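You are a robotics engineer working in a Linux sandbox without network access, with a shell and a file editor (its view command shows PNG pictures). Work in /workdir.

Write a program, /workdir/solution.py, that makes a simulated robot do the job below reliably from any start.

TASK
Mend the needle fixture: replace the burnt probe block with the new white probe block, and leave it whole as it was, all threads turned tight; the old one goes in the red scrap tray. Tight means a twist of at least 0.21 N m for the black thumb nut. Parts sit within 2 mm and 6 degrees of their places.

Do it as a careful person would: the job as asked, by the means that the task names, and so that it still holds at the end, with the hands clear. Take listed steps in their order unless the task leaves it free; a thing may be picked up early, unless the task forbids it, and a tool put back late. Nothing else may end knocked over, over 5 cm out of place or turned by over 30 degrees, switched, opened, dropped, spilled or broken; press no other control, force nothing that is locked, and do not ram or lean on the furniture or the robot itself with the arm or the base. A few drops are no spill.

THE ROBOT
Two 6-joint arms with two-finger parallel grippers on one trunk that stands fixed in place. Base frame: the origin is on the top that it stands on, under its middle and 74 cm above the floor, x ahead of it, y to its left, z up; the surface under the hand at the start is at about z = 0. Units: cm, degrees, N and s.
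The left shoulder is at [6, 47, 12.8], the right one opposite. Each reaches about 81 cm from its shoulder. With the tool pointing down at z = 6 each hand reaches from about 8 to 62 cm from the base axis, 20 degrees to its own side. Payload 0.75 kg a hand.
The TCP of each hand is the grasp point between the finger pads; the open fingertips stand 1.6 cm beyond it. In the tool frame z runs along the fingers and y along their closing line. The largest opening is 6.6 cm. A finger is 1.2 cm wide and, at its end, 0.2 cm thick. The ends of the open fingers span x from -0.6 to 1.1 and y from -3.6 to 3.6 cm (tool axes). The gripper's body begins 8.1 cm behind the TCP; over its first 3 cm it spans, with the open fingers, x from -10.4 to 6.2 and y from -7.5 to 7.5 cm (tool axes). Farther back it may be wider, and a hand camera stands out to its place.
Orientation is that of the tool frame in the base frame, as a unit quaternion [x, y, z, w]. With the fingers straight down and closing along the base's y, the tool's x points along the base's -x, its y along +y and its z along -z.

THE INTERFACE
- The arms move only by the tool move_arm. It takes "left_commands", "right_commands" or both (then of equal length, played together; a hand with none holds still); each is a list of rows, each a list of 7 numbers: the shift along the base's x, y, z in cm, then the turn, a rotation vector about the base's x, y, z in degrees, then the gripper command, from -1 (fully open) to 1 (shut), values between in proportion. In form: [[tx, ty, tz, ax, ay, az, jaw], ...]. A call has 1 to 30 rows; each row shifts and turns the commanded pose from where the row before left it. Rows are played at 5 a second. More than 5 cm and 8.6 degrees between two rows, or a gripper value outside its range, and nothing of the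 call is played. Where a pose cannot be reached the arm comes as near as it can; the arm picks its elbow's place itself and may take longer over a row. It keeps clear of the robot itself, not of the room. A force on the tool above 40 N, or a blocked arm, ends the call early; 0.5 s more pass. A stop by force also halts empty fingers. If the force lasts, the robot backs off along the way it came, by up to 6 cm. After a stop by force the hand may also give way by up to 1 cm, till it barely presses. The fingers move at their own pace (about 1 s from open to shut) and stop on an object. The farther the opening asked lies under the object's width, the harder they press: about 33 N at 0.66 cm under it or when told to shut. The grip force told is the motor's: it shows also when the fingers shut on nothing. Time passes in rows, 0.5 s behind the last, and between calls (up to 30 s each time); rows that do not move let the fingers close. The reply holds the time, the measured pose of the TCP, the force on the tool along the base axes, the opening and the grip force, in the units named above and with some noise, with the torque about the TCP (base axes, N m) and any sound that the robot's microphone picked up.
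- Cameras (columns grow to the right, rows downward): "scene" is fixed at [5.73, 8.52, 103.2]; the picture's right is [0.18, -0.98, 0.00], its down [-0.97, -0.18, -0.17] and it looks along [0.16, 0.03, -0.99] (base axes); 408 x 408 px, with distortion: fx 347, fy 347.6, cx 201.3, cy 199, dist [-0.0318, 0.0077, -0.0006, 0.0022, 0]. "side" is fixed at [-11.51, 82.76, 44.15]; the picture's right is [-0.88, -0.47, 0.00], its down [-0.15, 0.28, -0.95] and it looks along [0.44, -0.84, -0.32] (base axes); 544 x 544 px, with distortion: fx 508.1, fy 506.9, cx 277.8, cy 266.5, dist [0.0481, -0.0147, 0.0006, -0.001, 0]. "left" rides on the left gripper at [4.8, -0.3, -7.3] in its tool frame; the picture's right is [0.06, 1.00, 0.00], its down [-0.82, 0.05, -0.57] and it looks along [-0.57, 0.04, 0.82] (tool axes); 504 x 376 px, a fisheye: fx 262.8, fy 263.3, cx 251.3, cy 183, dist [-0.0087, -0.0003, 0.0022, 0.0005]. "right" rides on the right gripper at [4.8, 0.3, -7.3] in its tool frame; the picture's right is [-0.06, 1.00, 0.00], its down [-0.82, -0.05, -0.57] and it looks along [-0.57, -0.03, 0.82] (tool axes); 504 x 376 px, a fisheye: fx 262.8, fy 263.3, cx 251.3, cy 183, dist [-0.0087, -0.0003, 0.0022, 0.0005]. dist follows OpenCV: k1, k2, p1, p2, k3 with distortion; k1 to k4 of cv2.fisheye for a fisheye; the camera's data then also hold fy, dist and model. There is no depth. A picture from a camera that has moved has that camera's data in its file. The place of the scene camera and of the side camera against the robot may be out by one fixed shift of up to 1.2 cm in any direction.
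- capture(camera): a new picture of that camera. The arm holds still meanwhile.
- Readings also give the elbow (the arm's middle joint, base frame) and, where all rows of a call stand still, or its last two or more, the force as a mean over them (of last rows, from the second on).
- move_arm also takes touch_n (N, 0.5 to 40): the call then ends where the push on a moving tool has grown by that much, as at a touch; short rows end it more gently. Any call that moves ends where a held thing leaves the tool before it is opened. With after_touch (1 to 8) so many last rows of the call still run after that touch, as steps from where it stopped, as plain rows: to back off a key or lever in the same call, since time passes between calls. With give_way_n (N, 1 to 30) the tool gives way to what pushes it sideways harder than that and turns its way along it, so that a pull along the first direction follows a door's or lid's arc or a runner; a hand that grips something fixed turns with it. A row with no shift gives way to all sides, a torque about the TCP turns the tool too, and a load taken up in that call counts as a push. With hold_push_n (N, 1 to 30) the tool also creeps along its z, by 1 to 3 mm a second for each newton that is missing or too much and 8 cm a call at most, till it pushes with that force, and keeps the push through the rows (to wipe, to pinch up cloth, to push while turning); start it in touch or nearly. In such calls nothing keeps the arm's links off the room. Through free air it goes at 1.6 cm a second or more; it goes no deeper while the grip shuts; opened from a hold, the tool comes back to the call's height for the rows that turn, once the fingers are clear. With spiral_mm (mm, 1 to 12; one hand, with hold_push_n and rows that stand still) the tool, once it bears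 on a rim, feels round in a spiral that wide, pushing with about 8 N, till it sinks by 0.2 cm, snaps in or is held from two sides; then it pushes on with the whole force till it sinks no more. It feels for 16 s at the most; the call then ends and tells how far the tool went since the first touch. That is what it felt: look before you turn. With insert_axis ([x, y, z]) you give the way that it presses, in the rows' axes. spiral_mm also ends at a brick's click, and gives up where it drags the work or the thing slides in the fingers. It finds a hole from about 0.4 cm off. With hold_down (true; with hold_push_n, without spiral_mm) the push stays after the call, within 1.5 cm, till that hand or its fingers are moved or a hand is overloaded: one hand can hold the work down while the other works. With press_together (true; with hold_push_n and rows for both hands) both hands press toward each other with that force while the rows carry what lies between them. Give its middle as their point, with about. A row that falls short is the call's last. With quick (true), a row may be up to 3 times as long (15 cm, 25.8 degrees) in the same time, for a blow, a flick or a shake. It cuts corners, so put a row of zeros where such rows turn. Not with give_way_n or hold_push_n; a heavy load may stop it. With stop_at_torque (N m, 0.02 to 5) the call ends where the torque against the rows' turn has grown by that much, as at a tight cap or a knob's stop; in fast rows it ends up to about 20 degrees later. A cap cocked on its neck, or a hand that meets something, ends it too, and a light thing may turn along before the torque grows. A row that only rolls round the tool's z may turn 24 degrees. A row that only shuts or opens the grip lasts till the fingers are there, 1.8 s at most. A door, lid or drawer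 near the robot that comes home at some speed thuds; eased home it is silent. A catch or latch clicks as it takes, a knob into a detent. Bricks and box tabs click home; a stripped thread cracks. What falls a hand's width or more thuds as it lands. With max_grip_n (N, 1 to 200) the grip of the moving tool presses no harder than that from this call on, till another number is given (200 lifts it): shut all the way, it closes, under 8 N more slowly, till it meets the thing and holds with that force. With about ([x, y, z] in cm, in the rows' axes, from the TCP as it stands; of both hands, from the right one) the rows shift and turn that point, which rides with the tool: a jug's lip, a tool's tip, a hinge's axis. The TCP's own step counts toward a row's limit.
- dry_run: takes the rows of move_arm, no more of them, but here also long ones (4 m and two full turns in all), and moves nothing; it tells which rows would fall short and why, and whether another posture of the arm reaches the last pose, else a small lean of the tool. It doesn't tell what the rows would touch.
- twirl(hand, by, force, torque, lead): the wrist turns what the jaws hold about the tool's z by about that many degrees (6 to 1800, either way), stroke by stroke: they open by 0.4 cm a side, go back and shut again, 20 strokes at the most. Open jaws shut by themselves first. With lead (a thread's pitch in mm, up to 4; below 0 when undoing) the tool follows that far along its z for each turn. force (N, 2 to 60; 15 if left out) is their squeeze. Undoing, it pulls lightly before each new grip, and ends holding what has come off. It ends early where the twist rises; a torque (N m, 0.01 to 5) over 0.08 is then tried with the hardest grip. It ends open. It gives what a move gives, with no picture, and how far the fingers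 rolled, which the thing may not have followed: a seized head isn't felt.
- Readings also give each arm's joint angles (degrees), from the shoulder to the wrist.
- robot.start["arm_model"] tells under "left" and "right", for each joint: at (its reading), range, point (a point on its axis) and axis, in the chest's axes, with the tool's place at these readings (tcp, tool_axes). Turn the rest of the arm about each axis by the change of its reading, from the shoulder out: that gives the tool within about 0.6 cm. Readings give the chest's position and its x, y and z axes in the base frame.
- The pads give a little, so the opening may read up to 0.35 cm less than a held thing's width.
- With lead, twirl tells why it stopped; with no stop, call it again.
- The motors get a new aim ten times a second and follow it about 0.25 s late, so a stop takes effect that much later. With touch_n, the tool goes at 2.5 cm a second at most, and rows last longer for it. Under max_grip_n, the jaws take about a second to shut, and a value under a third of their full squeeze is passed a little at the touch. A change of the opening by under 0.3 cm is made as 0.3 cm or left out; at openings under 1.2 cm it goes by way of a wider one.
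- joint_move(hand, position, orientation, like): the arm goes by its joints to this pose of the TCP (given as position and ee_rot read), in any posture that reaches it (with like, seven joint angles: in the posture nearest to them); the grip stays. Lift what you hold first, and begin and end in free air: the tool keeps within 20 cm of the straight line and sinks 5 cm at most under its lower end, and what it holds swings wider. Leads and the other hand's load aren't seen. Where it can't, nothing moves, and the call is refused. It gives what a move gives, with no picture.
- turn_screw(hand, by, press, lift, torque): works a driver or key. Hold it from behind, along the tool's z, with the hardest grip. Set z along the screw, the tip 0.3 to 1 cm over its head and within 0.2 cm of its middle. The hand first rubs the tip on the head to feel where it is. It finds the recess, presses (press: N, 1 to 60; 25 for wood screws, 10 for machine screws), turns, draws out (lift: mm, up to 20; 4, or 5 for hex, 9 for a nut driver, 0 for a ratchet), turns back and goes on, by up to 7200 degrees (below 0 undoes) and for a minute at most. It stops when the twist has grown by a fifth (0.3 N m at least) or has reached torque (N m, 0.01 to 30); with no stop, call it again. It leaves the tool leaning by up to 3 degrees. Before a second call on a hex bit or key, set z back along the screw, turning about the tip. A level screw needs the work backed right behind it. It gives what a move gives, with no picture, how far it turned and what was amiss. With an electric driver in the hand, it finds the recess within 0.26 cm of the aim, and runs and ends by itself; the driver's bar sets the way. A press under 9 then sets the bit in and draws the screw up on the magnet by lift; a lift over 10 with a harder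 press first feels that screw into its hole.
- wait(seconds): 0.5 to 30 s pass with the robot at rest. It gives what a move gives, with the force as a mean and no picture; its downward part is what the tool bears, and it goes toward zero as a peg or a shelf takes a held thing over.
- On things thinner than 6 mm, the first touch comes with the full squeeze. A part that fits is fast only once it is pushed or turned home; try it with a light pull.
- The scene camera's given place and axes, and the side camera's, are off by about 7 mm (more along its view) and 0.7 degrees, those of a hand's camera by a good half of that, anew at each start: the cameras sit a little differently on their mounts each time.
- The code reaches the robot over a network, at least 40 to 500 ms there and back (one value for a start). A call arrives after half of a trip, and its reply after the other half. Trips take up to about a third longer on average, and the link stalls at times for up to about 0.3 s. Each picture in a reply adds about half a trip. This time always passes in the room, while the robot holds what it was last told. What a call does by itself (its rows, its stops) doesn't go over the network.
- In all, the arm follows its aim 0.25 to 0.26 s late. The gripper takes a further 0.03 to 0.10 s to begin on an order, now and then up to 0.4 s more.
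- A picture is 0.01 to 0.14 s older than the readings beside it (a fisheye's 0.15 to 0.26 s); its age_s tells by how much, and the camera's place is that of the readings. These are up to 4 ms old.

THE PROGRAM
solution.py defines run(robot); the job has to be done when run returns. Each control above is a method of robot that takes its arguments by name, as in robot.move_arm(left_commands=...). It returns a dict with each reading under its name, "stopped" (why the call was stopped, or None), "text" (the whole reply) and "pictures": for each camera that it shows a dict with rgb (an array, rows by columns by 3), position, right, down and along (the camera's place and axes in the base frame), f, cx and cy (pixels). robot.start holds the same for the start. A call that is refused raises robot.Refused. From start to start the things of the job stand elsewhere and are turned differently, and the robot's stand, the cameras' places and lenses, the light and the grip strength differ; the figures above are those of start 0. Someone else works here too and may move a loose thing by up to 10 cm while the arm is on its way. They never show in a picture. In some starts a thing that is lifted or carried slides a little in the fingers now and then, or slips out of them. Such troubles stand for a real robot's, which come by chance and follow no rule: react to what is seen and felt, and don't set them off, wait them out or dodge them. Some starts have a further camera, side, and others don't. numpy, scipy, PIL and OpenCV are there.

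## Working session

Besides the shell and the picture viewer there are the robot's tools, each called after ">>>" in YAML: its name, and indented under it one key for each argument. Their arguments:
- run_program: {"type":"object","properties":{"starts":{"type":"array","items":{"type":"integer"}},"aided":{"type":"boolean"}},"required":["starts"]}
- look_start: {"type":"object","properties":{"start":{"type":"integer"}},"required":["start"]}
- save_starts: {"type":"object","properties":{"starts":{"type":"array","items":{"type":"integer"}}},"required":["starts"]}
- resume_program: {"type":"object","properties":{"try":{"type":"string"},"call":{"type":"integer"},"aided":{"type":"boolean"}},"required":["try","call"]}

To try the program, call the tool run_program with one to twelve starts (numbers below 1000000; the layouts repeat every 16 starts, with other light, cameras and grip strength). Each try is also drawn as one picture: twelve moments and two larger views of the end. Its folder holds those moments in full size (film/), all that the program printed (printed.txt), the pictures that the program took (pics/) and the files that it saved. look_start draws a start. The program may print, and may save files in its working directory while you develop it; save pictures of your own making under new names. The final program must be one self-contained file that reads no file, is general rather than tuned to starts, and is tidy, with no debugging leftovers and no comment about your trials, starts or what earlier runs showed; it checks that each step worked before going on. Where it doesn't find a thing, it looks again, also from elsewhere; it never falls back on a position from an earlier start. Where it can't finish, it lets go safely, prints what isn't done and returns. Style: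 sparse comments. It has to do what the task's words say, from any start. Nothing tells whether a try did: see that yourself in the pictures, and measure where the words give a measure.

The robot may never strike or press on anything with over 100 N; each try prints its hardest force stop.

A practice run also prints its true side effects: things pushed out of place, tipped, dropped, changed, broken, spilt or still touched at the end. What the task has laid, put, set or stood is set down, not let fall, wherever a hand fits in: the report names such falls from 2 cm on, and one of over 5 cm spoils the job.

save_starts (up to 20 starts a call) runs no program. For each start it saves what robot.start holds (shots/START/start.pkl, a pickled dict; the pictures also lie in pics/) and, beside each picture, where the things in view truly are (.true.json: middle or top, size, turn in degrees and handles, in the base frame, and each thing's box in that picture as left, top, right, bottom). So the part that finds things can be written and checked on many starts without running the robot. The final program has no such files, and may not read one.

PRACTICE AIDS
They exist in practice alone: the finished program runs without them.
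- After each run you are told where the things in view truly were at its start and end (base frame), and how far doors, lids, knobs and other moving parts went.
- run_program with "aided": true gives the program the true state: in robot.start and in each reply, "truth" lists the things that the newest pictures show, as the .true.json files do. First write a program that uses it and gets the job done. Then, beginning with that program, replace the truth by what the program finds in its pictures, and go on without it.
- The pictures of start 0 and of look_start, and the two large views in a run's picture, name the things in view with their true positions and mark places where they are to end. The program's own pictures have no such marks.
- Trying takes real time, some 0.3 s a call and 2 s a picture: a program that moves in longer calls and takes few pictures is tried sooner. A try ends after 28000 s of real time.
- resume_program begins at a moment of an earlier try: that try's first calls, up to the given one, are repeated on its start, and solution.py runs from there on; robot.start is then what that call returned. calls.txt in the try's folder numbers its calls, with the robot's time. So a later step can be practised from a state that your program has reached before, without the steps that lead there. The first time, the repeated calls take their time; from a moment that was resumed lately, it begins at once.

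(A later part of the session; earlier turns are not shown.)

```bash
cd /workdir && sed -n 310,552p dev/job.py
```

```text
    def fit_loose_plate(self, sight):
        """The plate on the table or, after a slip, slanting on top of other things."""
        view, eye, plate = sight.view, sight.eye, self.plate
        slants = [(0, 0), (0, 0.14), (0, -0.14), (0, 0.3), (0, -0.3), (0.35, 0), (-0.35, 0)]

        def guesses():
            if plate.measured:
                yield plate.pose
            for rise in (0, 3, 5.5, 1.5, 7):
                pattern = PLATE_HEIGHT + rise, *plate.pattern[1:]
                for T, _ in search(view, eye, pattern, plate.pose[:2, 3], 14, sight.mask, 2):
                    T = flat(*T[:2, 3], rise, yaw_of(plate.pose) + wrap(2 * (yaw_of(T) - yaw_of(plate.pose))) / 2)
                    for slant in slants if rise else slants[:1]:
                        yield T @ nudge(np.array([0, 0, 0, *slant, 0]), PLATE_HEIGHT * Z)

        best = None
        for T in guesses():
            sigma = [1.5, 1.5, 1, 0.2, 0.15, 0.3] if perched(T) else [1.5, 1.5, 0.4, 0.025, 0.025, 0.3]
            f = locate(view, plate.shape, inv(eye) @ T, sigma, sight.mask, reach=16, pivot=PLATE_HEIGHT * Z)
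            least = best.share if best else 0.82 if perched(eye @ f.pose) else 0.7
            # a plate on its back fits as one that is sunk into the table
            if f.count > 60 and f.share > least and (eye @ f.pose)[2, 3] > -0.8:
                best = f
                note('plate', f.count, f.share, eye @ f.pose)
                if f.share > 0.85:
                    break
        return best

    def see_loose(self, sight, part):
        """Looks for a part round where it was last known, and updates its pose."""
        f = self.fit_loose_plate(sight) if part is self.plate else self.fit_small(sight, part)
        if f:
            part.pose, part.state, part.measured = sight.eye @ f.pose, 'lying', True
            if part is not self.plate or not perched(part.pose):
                part.pose = raised(level(part.pose), part.pose[2, 3])
        return bool(f)

    def see_scrapped(self, sight):
        found = search(sight.view, sight.eye, SCRAP_PATTERN, self.tray[:2, 3], 5, sight.mask, 2)
        note('scrapped?', [(apply(inv(self.tray), T[:3, 3]), score) for T, score in found])
        return any(score > 0.5 and outside(T[:3, 3], (self.tray, 4.9, 3.4, 0))[0] == 0 for T, score in found)

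    def find(self, part):
        """Looks for a part from ever farther away."""
        part.state, last = 'lost', part.pose
        seat = self.fixture @ part.seat
        if part is not self.plate and last is not None and np.hypot(*gap(last, seat)[:2]) < 3:
            self.use(self.nearest(seat)).grip(OPENING)
            if self.see_seated(self.over_seat(part, 4, 0 if part.round else None), part, (0, 0.4, 0.8)) is not None:
                part.state = 'seated'
                return

        def guesses():
            if last is not None:
                yield from ((last, roll) for roll in (0, 120, -120))
            yield from ((T, 0) for T in self.scene_search(*self.scene(), part)[:3])
            yield from ((T, 0) for T in self.sweep(part.pattern) if part is self.plate or not self.taken(T, part))

        for T, roll in guesses():
            if T[0, 3] > FARTHEST:
                continue
            self.use(self.arm if self.arm and self.arm.reaches(T[:3, 3]) else self.nearest(T))
            sight = self.look_from([*T[:2, 3], 18 if part is self.plate else 15], roll)
            if part is self.old and outside(T[:3, 3], (self.tray, 6.5, 5, 0))[0] < 4 and self.see_scrapped(sight):
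                part.state = 'scrapped'
                return
            part.pose, part.measured = T, False
            if self.see_loose(sight, part):
                return
            part.pose = last
        raise Snag(f'the {part.name} is not to be seen')

    def see_tray(self):
        """Updates the tray's pose; tells whether its ends were in sight as well as its sides."""
        arm = self.arm
        sight = Sight(arm)
        self.see_held(sight)
        found = [T for T, _ in search(sight.view, sight.eye, TRAY_PATTERN, self.tray[:2, 3], 13, sight.mask, 1)]
        sigma = [2, 2, 0.4, 0.02, 0.02, 0.2]
        for T in [self.tray] + found + [pose_of(self.tray[:3, :3], T[:3, 3]) for T in found]:
            f = locate(sight.view, tray_shape(), inv(sight.eye) @ T, sigma, sight.mask, self.occluders(sight), 40)
            note('tray', f.count, f.share, sight.eye @ f.pose, f.spread[:2])
            if f.share > 0.75 and f.count > 30:
                self.tray = level(sight.eye @ f.pose)
                return f.spread[:2].max() < 0.5
        self.tray = self.spot(TRAY_PATTERN, 'scrap tray', self.scene())
        self.use(arm)
        raise Snag('the tray was not where it was expected')

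    # Taking up and setting down

    def free_spot(self, part, arms):
        """A pose on the bare table for the part, where these arms have room to grip it."""
        here = self.arm.pose @ self.arm.in_hand
        spots = np.array([[x, y, 0] for x in np.arange(4, 40, 1.0) for y in np.arange(-38, 38, 1.0)])
        spots = spots[np.all([arm.reaches(spots + 12 * Z) & (arm.distance(spots) > 24) for arm in arms], 0)]
        boxes, best = self.obstacles(), (np.inf, None)
        cost = 0.1 * np.linalg.norm(spots[:, :2] - here[:2, 3], axis=1)
        cost += np.maximum(spots[:, 0] - self.fixture[0, 3] + 3, 0)
        cost += np.maximum(MAST_BERTH - np.linalg.norm(spots, axis=1), 0) + 2 * self.arm.cramp(spots + 11 * Z)
        if len(arms) == 1:
            cost += 10 * np.all([arm.distance(spots) < 60 for arm in self.arms], 0)
        hand = apply(downward([0, 0, part.hold], part.turn), hand_points(part.gape + 0.6))
        for turn in np.radians(np.arange(-90, 91, 15)):
            yaw = yaw_of(here) + turn
            foot = placed(part.outline(), spots, yaw)
            wide = placed(part.outline() * (1 + 2.5 / part.size) * [1, 1, 0], spots, yaw)
            space = np.minimum(room(foot, boxes), room(placed(hand, spots, yaw), boxes) + 0.5)
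            roll = np.abs(wrap(yaw + part.turn - self.arm.bearing(spots)))
            total = cost + abs(turn) + 3 * np.maximum(4.5 - space, 0) ** 2 + 25 * (1 - self.table.at(wide).mean(1))
            total[(space < 1) | (roll > 2.4)] = np.inf
            if total.min() < best[0]:
                best = total.min(), flat(*spots[total.argmin()], yaw)
        if best[1] is None:
            raise Stuck(f'there is no room on the table for the {part.name}')
        note('spot', part.name, best[0], best[1])
        return best[1]

    def grasp(self, arm, part):
        """The hand's pose and turn for taking a part off the table, or None where this arm can't."""
        if not arm.reaches(part.pose[:3, 3] + 7 * Z):
            return None
        p = part.pose[:3, 3]
        toward = -arm.shoulder @ (p[:2] - arm.shoulder) / arm.distance(p) ** 2
        if np.linalg.norm(arm.shoulder + np.clip(toward, 0, 1) * (p[:2] - arm.shoulder)) < 8:
            return None
        options, as_now = [], heading(arm.pose) - yaw_of(part.pose)
        for turn in as_now + turns(360, 30) if part.round else part.turn + turns(360, 180):
            T = part.pose @ downward([0, 0, part.hold], turn)
            space = room(apply(T, hand_points(part.gape)), self.obstacles(part))
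            cost = abs(arm.roll(T) - arm.roll(arm.pose)) + 4 * max(2 - space, 0)
            if abs(arm.roll(T)) < 2.85:
                options.append((cost + 20 * (part is self.plate and turn != part.turn), turn, T))
        return min(options, key=lambda o: o[0])[1:]

    def close_on(self, part):
        self.arm.grip(0, max_grip_n=30)
        if not self.arm.grips(part):
            raise Snag(f'the fingers missed the {part.name}')
        self.hold(part)

    def hold(self, part):
        if part.round:
            part.turn = 0.0
        self.arm.held, self.arm.in_hand, part.state = part, inv(downward([0, 0, part.hold], part.turn)), 'held'

    def pick(self, part):
        arm = self.arm
        arm.grip(min(OPENING, part.gape + 0.7))
        stages = [(12.5 - part.hold, 2.5), (part.size[2] + 2.3 - part.hold, 0.35), (0, 0.25)]

        def aim():
            grasp = self.grasp(arm, part)
            if grasp is None:
                raise Snag(f'the {part.name} is out of reach')
            part.turn, goal = grasp
            return arm.eased(goal @ flat(0, 0, -stages[stage][0], 0), 0 if stage else 4)

        stage = 0
        for _ in range(9):
            goal = aim()
            if stage == 0 or np.hypot(*gap(goal, arm.pose)[:2]) > 1.5:
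                self.travel(goal)
            if stage:
                arm.settle(goal, 0.15, 0.15 if stage == 2 else 0.4, 1.5, 3)
            if not self.see_loose(Sight(arm), part):
                part.state = 'lost'
                raise Snag(f'the {part.name} is not where it was')
            e = gap(aim(), arm.pose)
            miss = np.hypot(*e[:2]) + (0 if part.round else 2 * abs(e[5]))
            if miss < stages[stage][1]:
                stage += 1
            elif miss > 0.8:
                stage = min(stage, 1)
            if stage == len(stages):
                break
        else:
            raise Snag(f'the hand did not come to rest at the {part.name}')
        self.close_on(part)
        if part is self.plate and perched(part.pose):
            bottom = part.box()[3] - PLATE_HEIGHT
            arm.move(raised(level(part.pose), bottom) @ inv(arm.in_hand), 0.4)
            self.lift_out(part, max(STUD_TOP + 1.8 - bottom, 0.9))
        else:
            arm.move(raised(arm.pose, 2), 0.7)
            self.see_held(Sight(arm))

    def bring_near(self, part, arm):
        """Has the other hand pass a part over by way of the table, where it is too far off for this one."""
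        if part.state == 'lost':
            self.find(part)
        if part.state == 'lying' and self.grasp(arm, part) is None:
            self.use(next(other for other in self.arms if other is not arm))
            self.pick(part)
        if part.state == 'held' and arm.held is not part:
            self.put(self.free_spot(part, self.arms))

    def take(self, part, arm):
        self.bring_near(part, arm)
        if part.state != 'held':
            self.use(arm)
            self.pick(part)

    def sink(self, goal, rest, wiggle=0.0):
        """Lowers the load in light steps, circling a little where it stalls; tells how far above `rest` it stays."""
        arm = self.arm
        above, stalls, step = arm.pose[2, 3] - goal[2, 3], 0, 0.75
        while stalls < 4:
            depth = max(above - (0.45 if stalls else step), rest - 0.4)
            path = arm.line(raised(goal, depth), 0.3)
            if stalls and wiggle:
                end, r = path[-1], wiggle * stalls
                path += [flat(r * np.cos(a), r * np.sin(a), 0, 0) @ end for a in turns(450, 45)] + [end, end]
            arm.follow(path, False)
            was, above = above, arm.pose[2, 3] - goal[2, 3]
            note('sink', stalls, depth, dg(gap(arm.pose, goal)), arm.force)
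            if above < rest + 0.22 and depth < rest - 0.2:
                break
            stalls, step = (stalls + 1, 0.75) if above > (was + depth) / 2 - 0.03 else (0, 1.0)
        return above - rest

    def let_go(self, state):
        arm, part = self.arm, self.arm.held
        part.pose, part.state, part.measured = level(arm.pose @ arm.in_hand), state, True
        arm.held = None
        arm.grip(part.gape)
        arm.move(raised(arm.pose, part.size[2] + 3.2 - part.hold), 1.0)

    def put(self, spot):
        arm, part = self.arm, self.arm.held
        self.travel(raised(spot, 2.5) @ inv(arm.in_hand))
        self.see_held(Sight(arm))
        arm.settle(raised(spot, 1) @ inv(arm.in_hand), 0.4, 0.5, 1.5, 2)
        if self.sink(spot @ inv(arm.in_hand), 0) > 0.8:
            self.table.block(spot[:2, 3], 5)
            raise Snag(f'something is in the way of the {part.name}')
        self.let_go('lying')
        if not self.see_loose(Sight(arm), part):
            part.state = 'lost'
            raise Snag(f'the {part.name} is not where it was put')

    def lay_down(self):
```

```bash
cd /workdir && cat dev/arm.py dev/parts.py dev/find.py
```

```text
# how far each joint's command has to lead before friction lets it move
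SLACK = np.radians([0.12, 0.9, 0.25, 0.12, 0.17, 0.15])
FINE = np.radians([0.05, 0.15, 0.15, 0.2, 0.2, 0.25])
OPENING = 6.6
ROLL = 160


class Snag(Exception):
    """A step went wrong and may be tried again."""


def read_pose(reply, hand):
    return pose_of(Rot.from_quat(reply[hand + '_ee_rot']).as_matrix(), reply[hand + '_position'])


class Sight:
    """A hand camera's picture with its place and the fingers masked."""

    def __init__(self, arm):
        self.view = View(arm.link.capture(camera=arm.hand)['pictures'][arm.hand])
        self.mask = finger_mask(self.view, inv(arm.mount), arm.width)
        self.arm = arm

    @property
    def eye(self):
        return self.arm.pose @ self.arm.mount


class Arm:
    """One arm: keeps track of its commanded pose and of how far its readings lie from the truth."""

    def __init__(self, link, hand):
        self.link, self.hand = link, hand
        self.chain = Chain(link.start, hand)
        self.shoulder = self.chain.point[0, :2]
        self.side, self.sense = np.sign(self.shoulder[1]), np.sign(self.chain.axis[5, 2])
        self.bias, self.cov, self.anchor = np.zeros(6), None, None
        read = read_pose(link.start, hand)
        plumb = downward(read[:3, 3], 0)
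        self.aim = self.chain.solve(pose_of(rot(0.7 * gap(plumb, read)[3:]) @ plumb[:3, :3], read[:3, 3]), self.joints)
        self.lead, self.slack, self.way = self.aim - self.joints, SLACK, np.zeros(6)
        self.doubt = np.array([np.diag(np.square([0.02, 0.35 * s])) for s in SLACK])
        self.jaw = -1.0
        self.mount = self.given_mount = inv(read) @ View(link.start['pictures'][hand]).given
        self.held = self.in_hand = None

    @property
    def joints(self):
        seed = np.radians(self.link.last[self.hand + '_joint angles'])[self.chain.keep]
        return self.chain.solve(read_pose(self.link.last, self.hand), seed)

    @property
    def pose(self):
        return self.chain.forward(self.joints + self.bias)

    @property
    def width(self):
        return self.link.last[self.hand + '_width']

    @property
    def force(self):
        return np.array(self.link.last[self.hand + '_contact_force'])

    @property
    def twist(self):
        return self.link.last[self.hand + '_ft_torque'][2]

    @property
    def wrist(self):
        return self.sense * np.degrees(self.aim[5])

    def grips(self, part):
        return abs(self.width - part.width) < 0.35

    def distance(self, p):
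        return np.linalg.norm(p[..., :2] - self.shoulder, axis=-1)

    def bearing(self, p):
        return np.arctan2(p[..., 1] - self.shoulder[1], p[..., 0] - self.shoulder[0])

    def roll(self, T):
        return wrap(heading(T) - self.bearing(T[:3, 3]))

    def facing(self, p, roll=0):
        return downward(p, self.bearing(np.asarray(p)) + np.radians(roll))

    @staticmethod
    def span(z):
        """How far from the shoulder the hand works well, pointing down at this height."""
        return np.sqrt(59.5 ** 2 - (np.minimum(z, 40) + 7.65) ** 2)

    def reaches(self, p):
        return (self.distance(p) < self.span(p[..., 2])) & (self.distance(p) > 16) & (np.abs(self.bearing(p)) < 2.3)

    def cramp(self, p):
        """By how much a place is so near that the upper arm would lean out over the side of its base."""
        aside = np.maximum(np.abs(np.sin(self.bearing(p))), 0.1)
        upright = 5.8 + np.sqrt(30 ** 2 - (23.2 - np.clip(p[..., 2], 0, 40)) ** 2)
        return np.maximum(upright - 6 / aside - self.distance(p), 0)

    def eased(self, T, most=4.0, rise=0.0):
        """The pose moved away from the shoulder, so that the upper arm stays clear of a wall beside it."""
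        p = T[:3, 3]
        return flat(*(p[:2] - self.shoulder) * min(self.cramp(p + rise * Z), most) / self.distance(p), 0, 0) @ T

    def within_reach(self, T):
        T, d = T.copy(), self.distance(T[:3, 3])
        T[:2, 3] = self.shoulder + (T[:2, 3] - self.shoulder) * np.clip(d, 15.5, self.span(T[2, 3]) + 0.5) / d
        return T

    def send(self, rows, **options):
        """Plays rows of shift, turn and jaw; tells whether a rising twist ended them."""
        rows = [[float(x) for x in row] for row in rows]
        for i in range(0, len(rows), 30):
            stopped = self.link.move_arm(**{self.hand + '_commands': rows[i:i + 30]}, **options)['stopped']
            if stopped:
                self.aim, self.way = self.joints, np.zeros(6)
                if 'torque grew' not in stopped:
                    raise Snag(stopped)
                return True
        return False

    def line(self, goal, step):
        """Poses from here to the goal, turning the way round that the wrist allows."""
        here = self.pose
        now = self.sense * (self.joints[5] + self.bias[5])
        spin = self.roll(goal) - now + self.bearing(goal[:3, 3]) - self.bearing(here[:3, 3])
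        spin += wrap(heading(goal) - heading(here) - spin)
        tilt = rotvec(goal[:3, :3] @ (rot([0, 0, spin]) @ here[:3, :3]).T)
        shift = goal[:3, 3] - here[:3, 3]
        n = max(2, int(np.ceil(max(np.linalg.norm(shift) / step, np.degrees(abs(spin) + np.linalg.norm(tilt)) / 7.5))))
        return [pose_of(rot(tilt * s) @ rot([0, 0, spin * s]) @ here[:3, :3], here[:3, 3] + shift * s)
                for s in np.arange(1, n + 1) / n]

    def follow(self, path, free=True, width=None):
        start = self.joints
        q, aim, way, rows = start, self.aim, self.way, [] if width is None else [self.set_jaw(width)]
        for k, T in enumerate(path):
            ahead = self.chain.solve(self.within_reach(T), q + self.bias) - self.bias
            way = np.where(np.abs(ahead - q) * len(path) > FINE, np.sign(ahead - q), way)
            q = ahead
            new = q + self.lead + (way if k else (way + self.way) / 2) * self.slack
            new = np.clip(new, *(self.chain.range.T + [[0.03], [-0.03]]))
            d = gap(self.chain.forward(new), self.chain.forward(aim))
            d[3:] = np.degrees(d[3:])
            m = int(max(np.linalg.norm(d[:3]) / 4.9, np.linalg.norm(d[3:]) / 8.5)) + 1
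            rows += [[*(d / m), self.jaw]] * m
            aim = new
        self.send(rows + [[0] * 6 + [self.jaw]])
        self.aim, self.way = aim, way
        if self.held and not self.grips(self.held):
            raise Snag(f'the {self.held.name} has slipped out of the fingers')
        if free:
            self.adapt(np.abs(self.joints - start)[1:3].sum())

    def adapt(self, travel):
        """Kalman update, joint by joint, of the command's steady lead and of the friction's slack."""
        self.doubt += np.diag([np.radians(0.12) ** 2 + (0.012 * travel) ** 2, np.radians(0.015) ** 2])
        H = np.c_[np.ones(6), self.way]
        PH = np.einsum('jab,jb->ja', self.doubt, H)
        K = PH / ((H * PH).sum(1) + np.radians(0.18) ** 2)[:, None]
        miss = self.aim - self.joints - self.lead - self.way * self.slack
        self.lead, self.slack = self.lead + K[:, 0] * miss, np.clip(self.slack + K[:, 1] * miss, 0.4 * SLACK, 2 * SLACK)
        self.doubt -= K[:, :, None] * PH[:, None]

    def move(self, goal, step=2.5, free=True, width=None):
        self.follow(self.line(goal, step), free, width)

    def settle(self, goal, off=0.08, rise=0.2, turn=0.8, tries=5):
        for _ in range(tries):
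            e = gap(goal, self.pose)
            if np.hypot(*e[:2]) < off and abs(e[2]) < rise and np.degrees(np.linalg.norm(e[3:])) < turn:
                break
            self.move(goal, 1.2)

    def set_jaw(self, width):
        self.jaw = float(np.clip(1 - 2 * width / OPENING, -1, 1))
        return [0] * 6 + [self.jaw]

    def relax(self):
        """Takes the strain against friction off the shoulder and the elbow."""
        aim = self.aim.copy()
        aim[1:3] -= self.way[1:3] * self.slack[1:3]
        d = gap(self.chain.forward(aim), self.chain.forward(self.aim))
        self.aim, self.way = aim, self.way * [1, 0, 0, 1, 1, 1]
        self.send([[*d[:3], *np.degrees(d[3:]), self.jaw]])

    def grip(self, width, **options):
        self.send([self.set_jaw(width)] * 2, **options)

    def stroke(self, to, width=None, step=23, **options):
        """Sets the fingers, then turns the last joint alone to an angle, anticlockwise from above."""
        angle = (to - self.wrist) * self.sense
        n = max(1, int(np.ceil(abs(angle) / step)))
        rows = [] if width is None else [self.set_jaw(width)]
        rows += [[0, 0, 0, *(self.chain.jacobian(self.aim)[1][3:, 5] * angle / n), self.jaw]] * n
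        stopped = self.send(rows, **options)
        if not stopped:
            self.aim[5] += np.radians(angle)
        return stopped

    def calibrate(self, view):
        """Finds the camera's true place on the hand from the fingers' edges; tells whether they were seen."""
        T0, shape = inv(self.given_mount), finger_shape(self.width)
        sigma = np.r_[[0.35] * 3, [np.radians(0.25)] * 3]
        starts = [best_shifts(view, shape, T0 @ flat(0, 0, dz, 0), reach=24, keep=1)[0] for dz in (-0.5, 0, 0.5)]
        fits = [fit(view, shape, T0, sigma, pivot=self.given_mount[:3, 3], start=s) for s in starts]
        f = max(fits, key=lambda f: f.count)
        self.mount = inv(f.pose)
        note('calibrate', f.count, f.share)
        return f.share > 0.7

    def learn(self, seen, still):
        """Kalman update of the joint offsets from a sight of the fixture, which stands level on the table."""
        q = self.joints
        T, J = self.chain.jacobian(q + self.bias)
        fixture = T @ self.mount @ seen
        place = np.array([*fixture[:2, 3], yaw_of(fixture)])
        if self.cov is None:
            spread = np.radians([1.5, 1.2, 1.5, 3, 3, 4])
            self.cov, self.anchor = np.diag(np.square(np.r_[np.zeros(6), 1.5, 1.5, np.radians(2)])), place
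            self.cov[:6, :6] = np.linalg.inv(np.diag(spread ** -2) + J[:3].T @ J[:3] / 0.6 ** 2)
        elif not still or np.abs(place - self.anchor)[:2].max() > 2 or abs(wrap(place[2] - self.anchor[2])) > 0.1:
            self.cov[6:, 6:] += np.diag(np.square([3, 3, 0.2]))
            self.anchor = place
        measured = flat(*self.anchor[:2], 0, self.anchor[2]) @ inv(seen) @ inv(self.mount)
        lever = T[:3, 3] - [*self.anchor[:2], 0]
        H = np.c_[J, -np.r_[X, 0, 0, 0], -np.r_[Y, 0, 0, 0], -np.r_[np.cross(Z, lever), Z]]
        noise = np.diag(np.square(np.r_[[0.12] * 3, np.radians([0.3] * 3)]))
        K = self.cov @ H.T @ np.linalg.inv(H @ self.cov @ H.T + noise)
        e = gap(measured, T)
        self.cov = self.cov - K @ H @ self.cov
        self.bias, self.anchor = self.bias + (K @ e)[:6], self.anchor + (K @ e)[6:]
        note('learn', dg(e))
# the ends of three edges of a finger, in the tool frame with the jaws shut
FINGER = np.array([[0.598, -0.007, 1.662], [-0.305, -0.006, 1.614], [-0.162, 0.011, 1.510],
                   [-2.433, 0.643, -4.751], [0.879, 0.247, 1.585], [1.778, 2.191, -2.902]])
STUD_X, STUD_TOP = 8.8, 7.0
BASE_TOP, POCKET_FLOOR = 3.0, 1.8
PLATE_HEIGHT, BLOCK_HEIGHT, NUT_HEIGHT, NUT_RADIUS, BORE = 2.6, 2.7, 1.5, 1.46, 0.425
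NUT_SEAT = BASE_TOP + PLATE_HEIGHT


def finger_shape(width):
    s = Shape()
    for k in (-1, 1):
        W = (FINGER + [0, width / 2, 0]) * [1, k, 1]
        s.line(W[0], W[1], k * Y, np.zeros(3), DARK, pitch=0.08, trim=0.12)
        s.line(W[2], W[3], k * Y, np.zeros(3), DARK, pitch=0.15)
        s.line(W[4], W[5], -X, np.zeros(3), DARK, pitch=0.12)
    return s


def finger_mask(view, T, width):
    mask = np.zeros(view.rgb.shape[:2], np.uint8)
    root = [[-3.3, 0.9, -7], [-1, 8, -7], [2.5, 9, -5], [2.3, 2.4, -3.4]]
    outline = np.vstack([FINGER[[0, 1, 3]], root, FINGER[[5, 4]]])
    for k in (-1, 1):
        pts = (outline + [0, width / 2, 0]) * [1, k, 1]
        P = np.vstack([np.linspace(a, b, 12) for a, b in zip(pts, np.roll(pts, -1, 0))])
        cv2.fillPoly(mask, [np.round(view.project(apply(T, P))).astype(np.int32)], 1)
    return cv2.dilate(mask, np.ones((7, 7), np.uint8))


def add_plate(s, z, bores=(-1, 1)):
    top, under = z + PLATE_HEIGHT, z + 1.7
    s.frame(0, 0, top, 10, 2.7, GREEN, crease=ANY)
    s.uprights(0, 0, z, top, 10, 2.7, GREEN)
    for x in (-5, 0, 5):
        s.frame(x, 0, top, 1.54, 0.99, LIGHT, hole=True)
    for k in bores:
        s.ring(k * STUD_X, 0, top, BORE, DARK, count=16)
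    for k in (-1, 1):
        s.line([k * 10, -2.7, z], [k * 10, 2.7, z], Z, k * X, GREEN)
        s.line([-7.6, k * 2.7, under], [7.6, k * 2.7, under], Z, k * Y, GREEN)
        for j in (-1, 1):
            s.line([j * 7.6, k * 2.7, z], [j * 10, k * 2.7, z], Z, k * Y, GREEN)
        s.box(k * STUD_X, 0, z, top, 1.2, 2.7)
    s.box(0, 0, under, top, 10, 2.7)
    return s


def nut_shape():
    s = Shape()
    s.ring(0, 0, NUT_HEIGHT, NUT_RADIUS, DARK, -1, count=48)
    s.ring(0, 0, 0.54, NUT_RADIUS, DARK, 1, count=48)
    s.ring(0, 0, NUT_HEIGHT, BORE, DARK, count=20)
    s.box(0, 0, 0.55, NUT_HEIGHT, 1.0, 1.0)
    return s


def block_shape():
    s = Shape()
    s.frame(0, 0, BLOCK_HEIGHT, 1.8, 1.3, ANY, crease=ANY, pitch=0.15)
    s.uprights(0, 0, 0, BLOCK_HEIGHT, 1.8, 1.3, ANY, pitch=0.2)
    s.belt(0, 0, 0, 1.8, 1.3, Z, ANY, pitch=0.15)
    s.box(0, 0, 0, BLOCK_HEIGHT, 1.8, 1.3)
    s.box(0, 0, BLOCK_HEIGHT, 4.1, 1.4, 0.75)
    return s


def tray_shape():
    s = Shape()
    for n, t, h, w in ((X, Y, 6.5, 5), (Y, X, 5, 6.5)):
        for out in (-n, n):
            rim, foot, wall = h * out + 2.8 * Z, (h - 0.2) * out, out - 0.07 * Z
            s.line(rim - w * t, rim + w * t, -out, Z, RED, hidden=wall, trim=1)
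            s.line(foot - w * t, foot + w * t, Z, wall, RED, trim=1.2)
    return s


def fixture_shape(plate, loose=False):
    """The fixture with or without its plate; a loose plate only hides things."""
    s = Shape()
    s.frame(0, 0, BASE_TOP, 11, 5.2, ANY)
    s.belt(0, 0, POCKET_FLOOR, 11, 5.2, -Z, BLUE, 0.1)
    s.belt(0, 0, 0, 11, 5.2, Z, BLUE, 0.1, weight=0.3)
    s.frame(0, -4.18, BASE_TOP, 4.57, 0.53, YELLOW)
    s.box(0, 0, 0, BASE_TOP, 11, 5.2)
    for k in (-1, 1):
        for j in (-1, 1):
            s.ring(k * 9.98, j * 4.29, 3.28, 0.12, DARK, count=8)
        if plate:
            s.box(k * STUD_X, 0, NUT_SEAT + 0.3, 8.0, 1.3, 1.3)
        else:
            s.frame(k * 5, 0, 4.49, 1.8, 1.3, YELLOW if k > 0 else BLUE, crease=ANY)
            s.box(k * 5, 0, BASE_TOP, 4.49, 1.8, 1.3)
            s.box(k * 5, 0, 4.5, 5.9, 1.3, 0.75)
            s.box(k * STUD_X, 0, BASE_TOP, STUD_TOP, 0.3, 0.3)
    if not plate:
        s.box(0, 0, BASE_TOP, 4.5, 1.8, 1.3)
        s.box(0, 0, 4.5, 5.9, 1.3, 0.75)
    elif loose:
        s.box(0, 0, BASE_TOP, NUT_SEAT, 10.15, 2.85)
    else:
        add_plate(s, BASE_TOP, ())
    return s
CELL = 0.25


def chart(view, eye, centre, half, z, mask=None):
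    """The plane at height z seen from above: log colour against the table's, where it is in sight, and the points."""
    steps = np.arange(-half, half + CELL / 2, CELL)
    P = np.stack(np.meshgrid(centre[0] + steps, centre[1] + steps, [z], indexing='xy'), -1)[:, :, 0]
    Q = apply(inv(eye), P)
    uv = view.project(Q)
    seen = view.inside(uv, 1) & (Q[..., 2] > 1)
    log = np.log(view.soft + 12)
    grey = (np.ptp(log, axis=2) < 0.4) & (log[..., 1] > 4.2)
    if mask is not None:
        seen &= view.sample(uv, mask) == 0
    return view.sample(uv, log) - np.median(log[grey] if grey.any() else log[0], axis=0), seen, P


def ramp(x, low, high):
    return np.clip((x - low) / (high - low), 0, 1)


def green(c):
    return ramp(np.minimum(c[..., 1] - c[..., 0], c[..., 1] - c[..., 2]), 0.03, 0.1)


def red(c):
    return ramp(c[..., 0] - c[..., 1], 0.5, 0.9)


def yellow(c):
    return ramp(c[..., :2].min(-1) - c[..., 2], 0.4, 0.9)


def blue(c):
    return ramp(c[..., 2] - c[..., 0], 0.4, 0.9)


def cream(c):
    return ramp(c[..., :2].min(-1) - c[..., 2], 0.03, 0.2) * ramp(c[..., 1], -0.7, -0.4) * (1 - red(c))


def brown(c):
    return ramp(-c[..., 1], 0.2, 0.6) * (1 - red(c))


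def black(c):
    return ramp(-c.max(-1), 0.2, 0.7)


def unlike_table(c):
    return np.maximum(ramp(np.abs(c.mean(-1) + 0.08), 0.25, 0.6), ramp(np.ptp(c, axis=-1), 0.1, 0.25))


def stencil(boxes, yaw, reach):
    """Mean over the first box, less the ones that follow; a box is x, y and its half sizes."""
    steps = np.arange(-round(reach / CELL), round(reach / CELL) + 1) * CELL
    P = np.stack(np.meshgrid(steps, steps), -1) @ rot([0, 0, yaw])[:2, :2]
    inside = [np.all(np.abs(P - b[:2]) <= b[2:], -1) for b in np.array(boxes, float)]
    k = (inside[0] & ~np.any(inside[1:], 0)).astype(np.float32)
    return k / k.sum()


def search(view, eye, pattern, centre, radius, mask=None, keep=3):
    """Likely poses of a thing on the table, best first, each with its score."""
    height, reach, yaws, terms = pattern
    c, seen, P = chart(view, eye, centre, radius + reach, height, mask)
    maps = [np.where(seen, tint(c), 0.2).astype(np.float32) for gain, tint, _ in terms]
    scores = np.array([sum(gain * cv2.filter2D(m, -1, stencil(boxes, yaw, reach))
                           for m, (gain, _, boxes) in zip(maps, terms)) for yaw in yaws])
    best = scores.max(0).astype(np.float32)
    best[np.linalg.norm(P[..., :2] - centre[:2], axis=-1) > radius] = -1
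    tops = np.argwhere((best == cv2.dilate(best, np.ones((15, 15)))) & (best > 0.25))
    tops = sorted(map(tuple, tops), key=lambda i: -best[i])[:keep]
    return [(flat(*P[i][:2], 0, yaws[scores[(slice(None),) + i].argmax()]), best[i]) for i in tops]


class BareTable:
    """Where a picture shows the bare table top."""

    def __init__(self, view, eye):
        c, seen, P = chart(view, eye, (25, 0), 50, 0)
        c = cv2.GaussianBlur(c, (0, 0), 1.5)
        slope = np.hypot(*(np.abs(np.gradient(c, CELL, axis=a)).max(-1) for a in (0, 1)))
        plain = seen & (slope < 0.13) & (np.abs(c.mean(-1) + 0.15) < 0.4) & (np.ptp(c, axis=-1) < 0.15)
        disc = cv2.getStructuringElement(cv2.MORPH_ELLIPSE, (11, 11))
        labels = cv2.connectedComponents(cv2.morphologyEx(plain.astype(np.uint8), cv2.MORPH_OPEN, disc))[1]
        self.bare = (labels > 0) & (np.bincount(labels.ravel())[labels] * CELL ** 2 > 300)
        self.corner = P[0, 0, :2]

    def at(self, points):
        i = np.clip(np.round((points[..., :2] - self.corner) / CELL).astype(int), 0, len(self.bare) - 1)
        return self.bare[i[..., 1], i[..., 0]]

    def block(self, p, radius):
        rows, columns = np.indices(self.bare.shape) * CELL
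        self.bare &= np.hypot(self.corner[0] + columns - p[0], self.corner[1] + rows - p[1]) > radius

    def around(self, p, radius):
        a = turns(360, 10)
        return self.at(p[:2] + radius * np.c_[np.cos(a), np.sin(a)]).mean()


def turns(span, step):
    return np.radians(np.arange(0, span, step))


# a pattern is its height, its reach, the turns to try, and terms of gain, tint and stencil
WINDOWS = [(x, 0, 1.6, 1.1) for x in (-5, 0, 5)]
PLATE_TERMS = [(1, green, [(0, 0, 10, 2.7)] + WINDOWS), (-0.5, green, [(0, 0, 12, 4.7), (0, 0, 10.3, 3)])]
SHUT_PATTERN = 5.3, 13, turns(360, 4), PLATE_TERMS + [(0.5, yellow, [(0, -4.8, 5, 2)])]
OPEN_PATTERN = 4.0, 9, turns(360, 6), [(0.5, blue, [(-5, 0, 1.8, 1.3)]), (0.5, yellow, [(5, 0, 1.8, 1.3)]),
                                       (0.8, yellow, [(0, -4.2, 4.6, 1.2)])]
PLATE_PATTERN = 2.6, 13, turns(180, 4), PLATE_TERMS
TRAY_PATTERN = 2.4, 10.5, turns(180, 6), [(1, red, [(0, 0, 6.5, 5)]), (-0.5, red, [(0, 0, 8, 6.5), (0, 0, 6.5, 5)])]
AROUND = [(0, 0, 4.5, 4.5), (0, 0, 3, 3)]
WHITE_PATTERN = 2.7, 5, [0], [(1, cream, [(0, 0, 1.3, 1.3)]), (-1, cream, AROUND), (-0.4, unlike_table, AROUND)]
BURNT_PATTERN = 2.4, 5, [0], [(1, brown, [(0, 0, 1.4, 1.4)]), (-0.7, unlike_table, AROUND)]
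SCRAP_PATTERN = 2.8, 3, [0], [(1, brown, [(0, 0, 1.3, 1.3)])]
NUT_PATTERN = 1.4, 4, [0], [(1, black, [(0, 0, 1.1, 1.1)]), (-0.7, unlike_table, [(0, 0, 3, 3), (0, 0, 2, 2)])]
```

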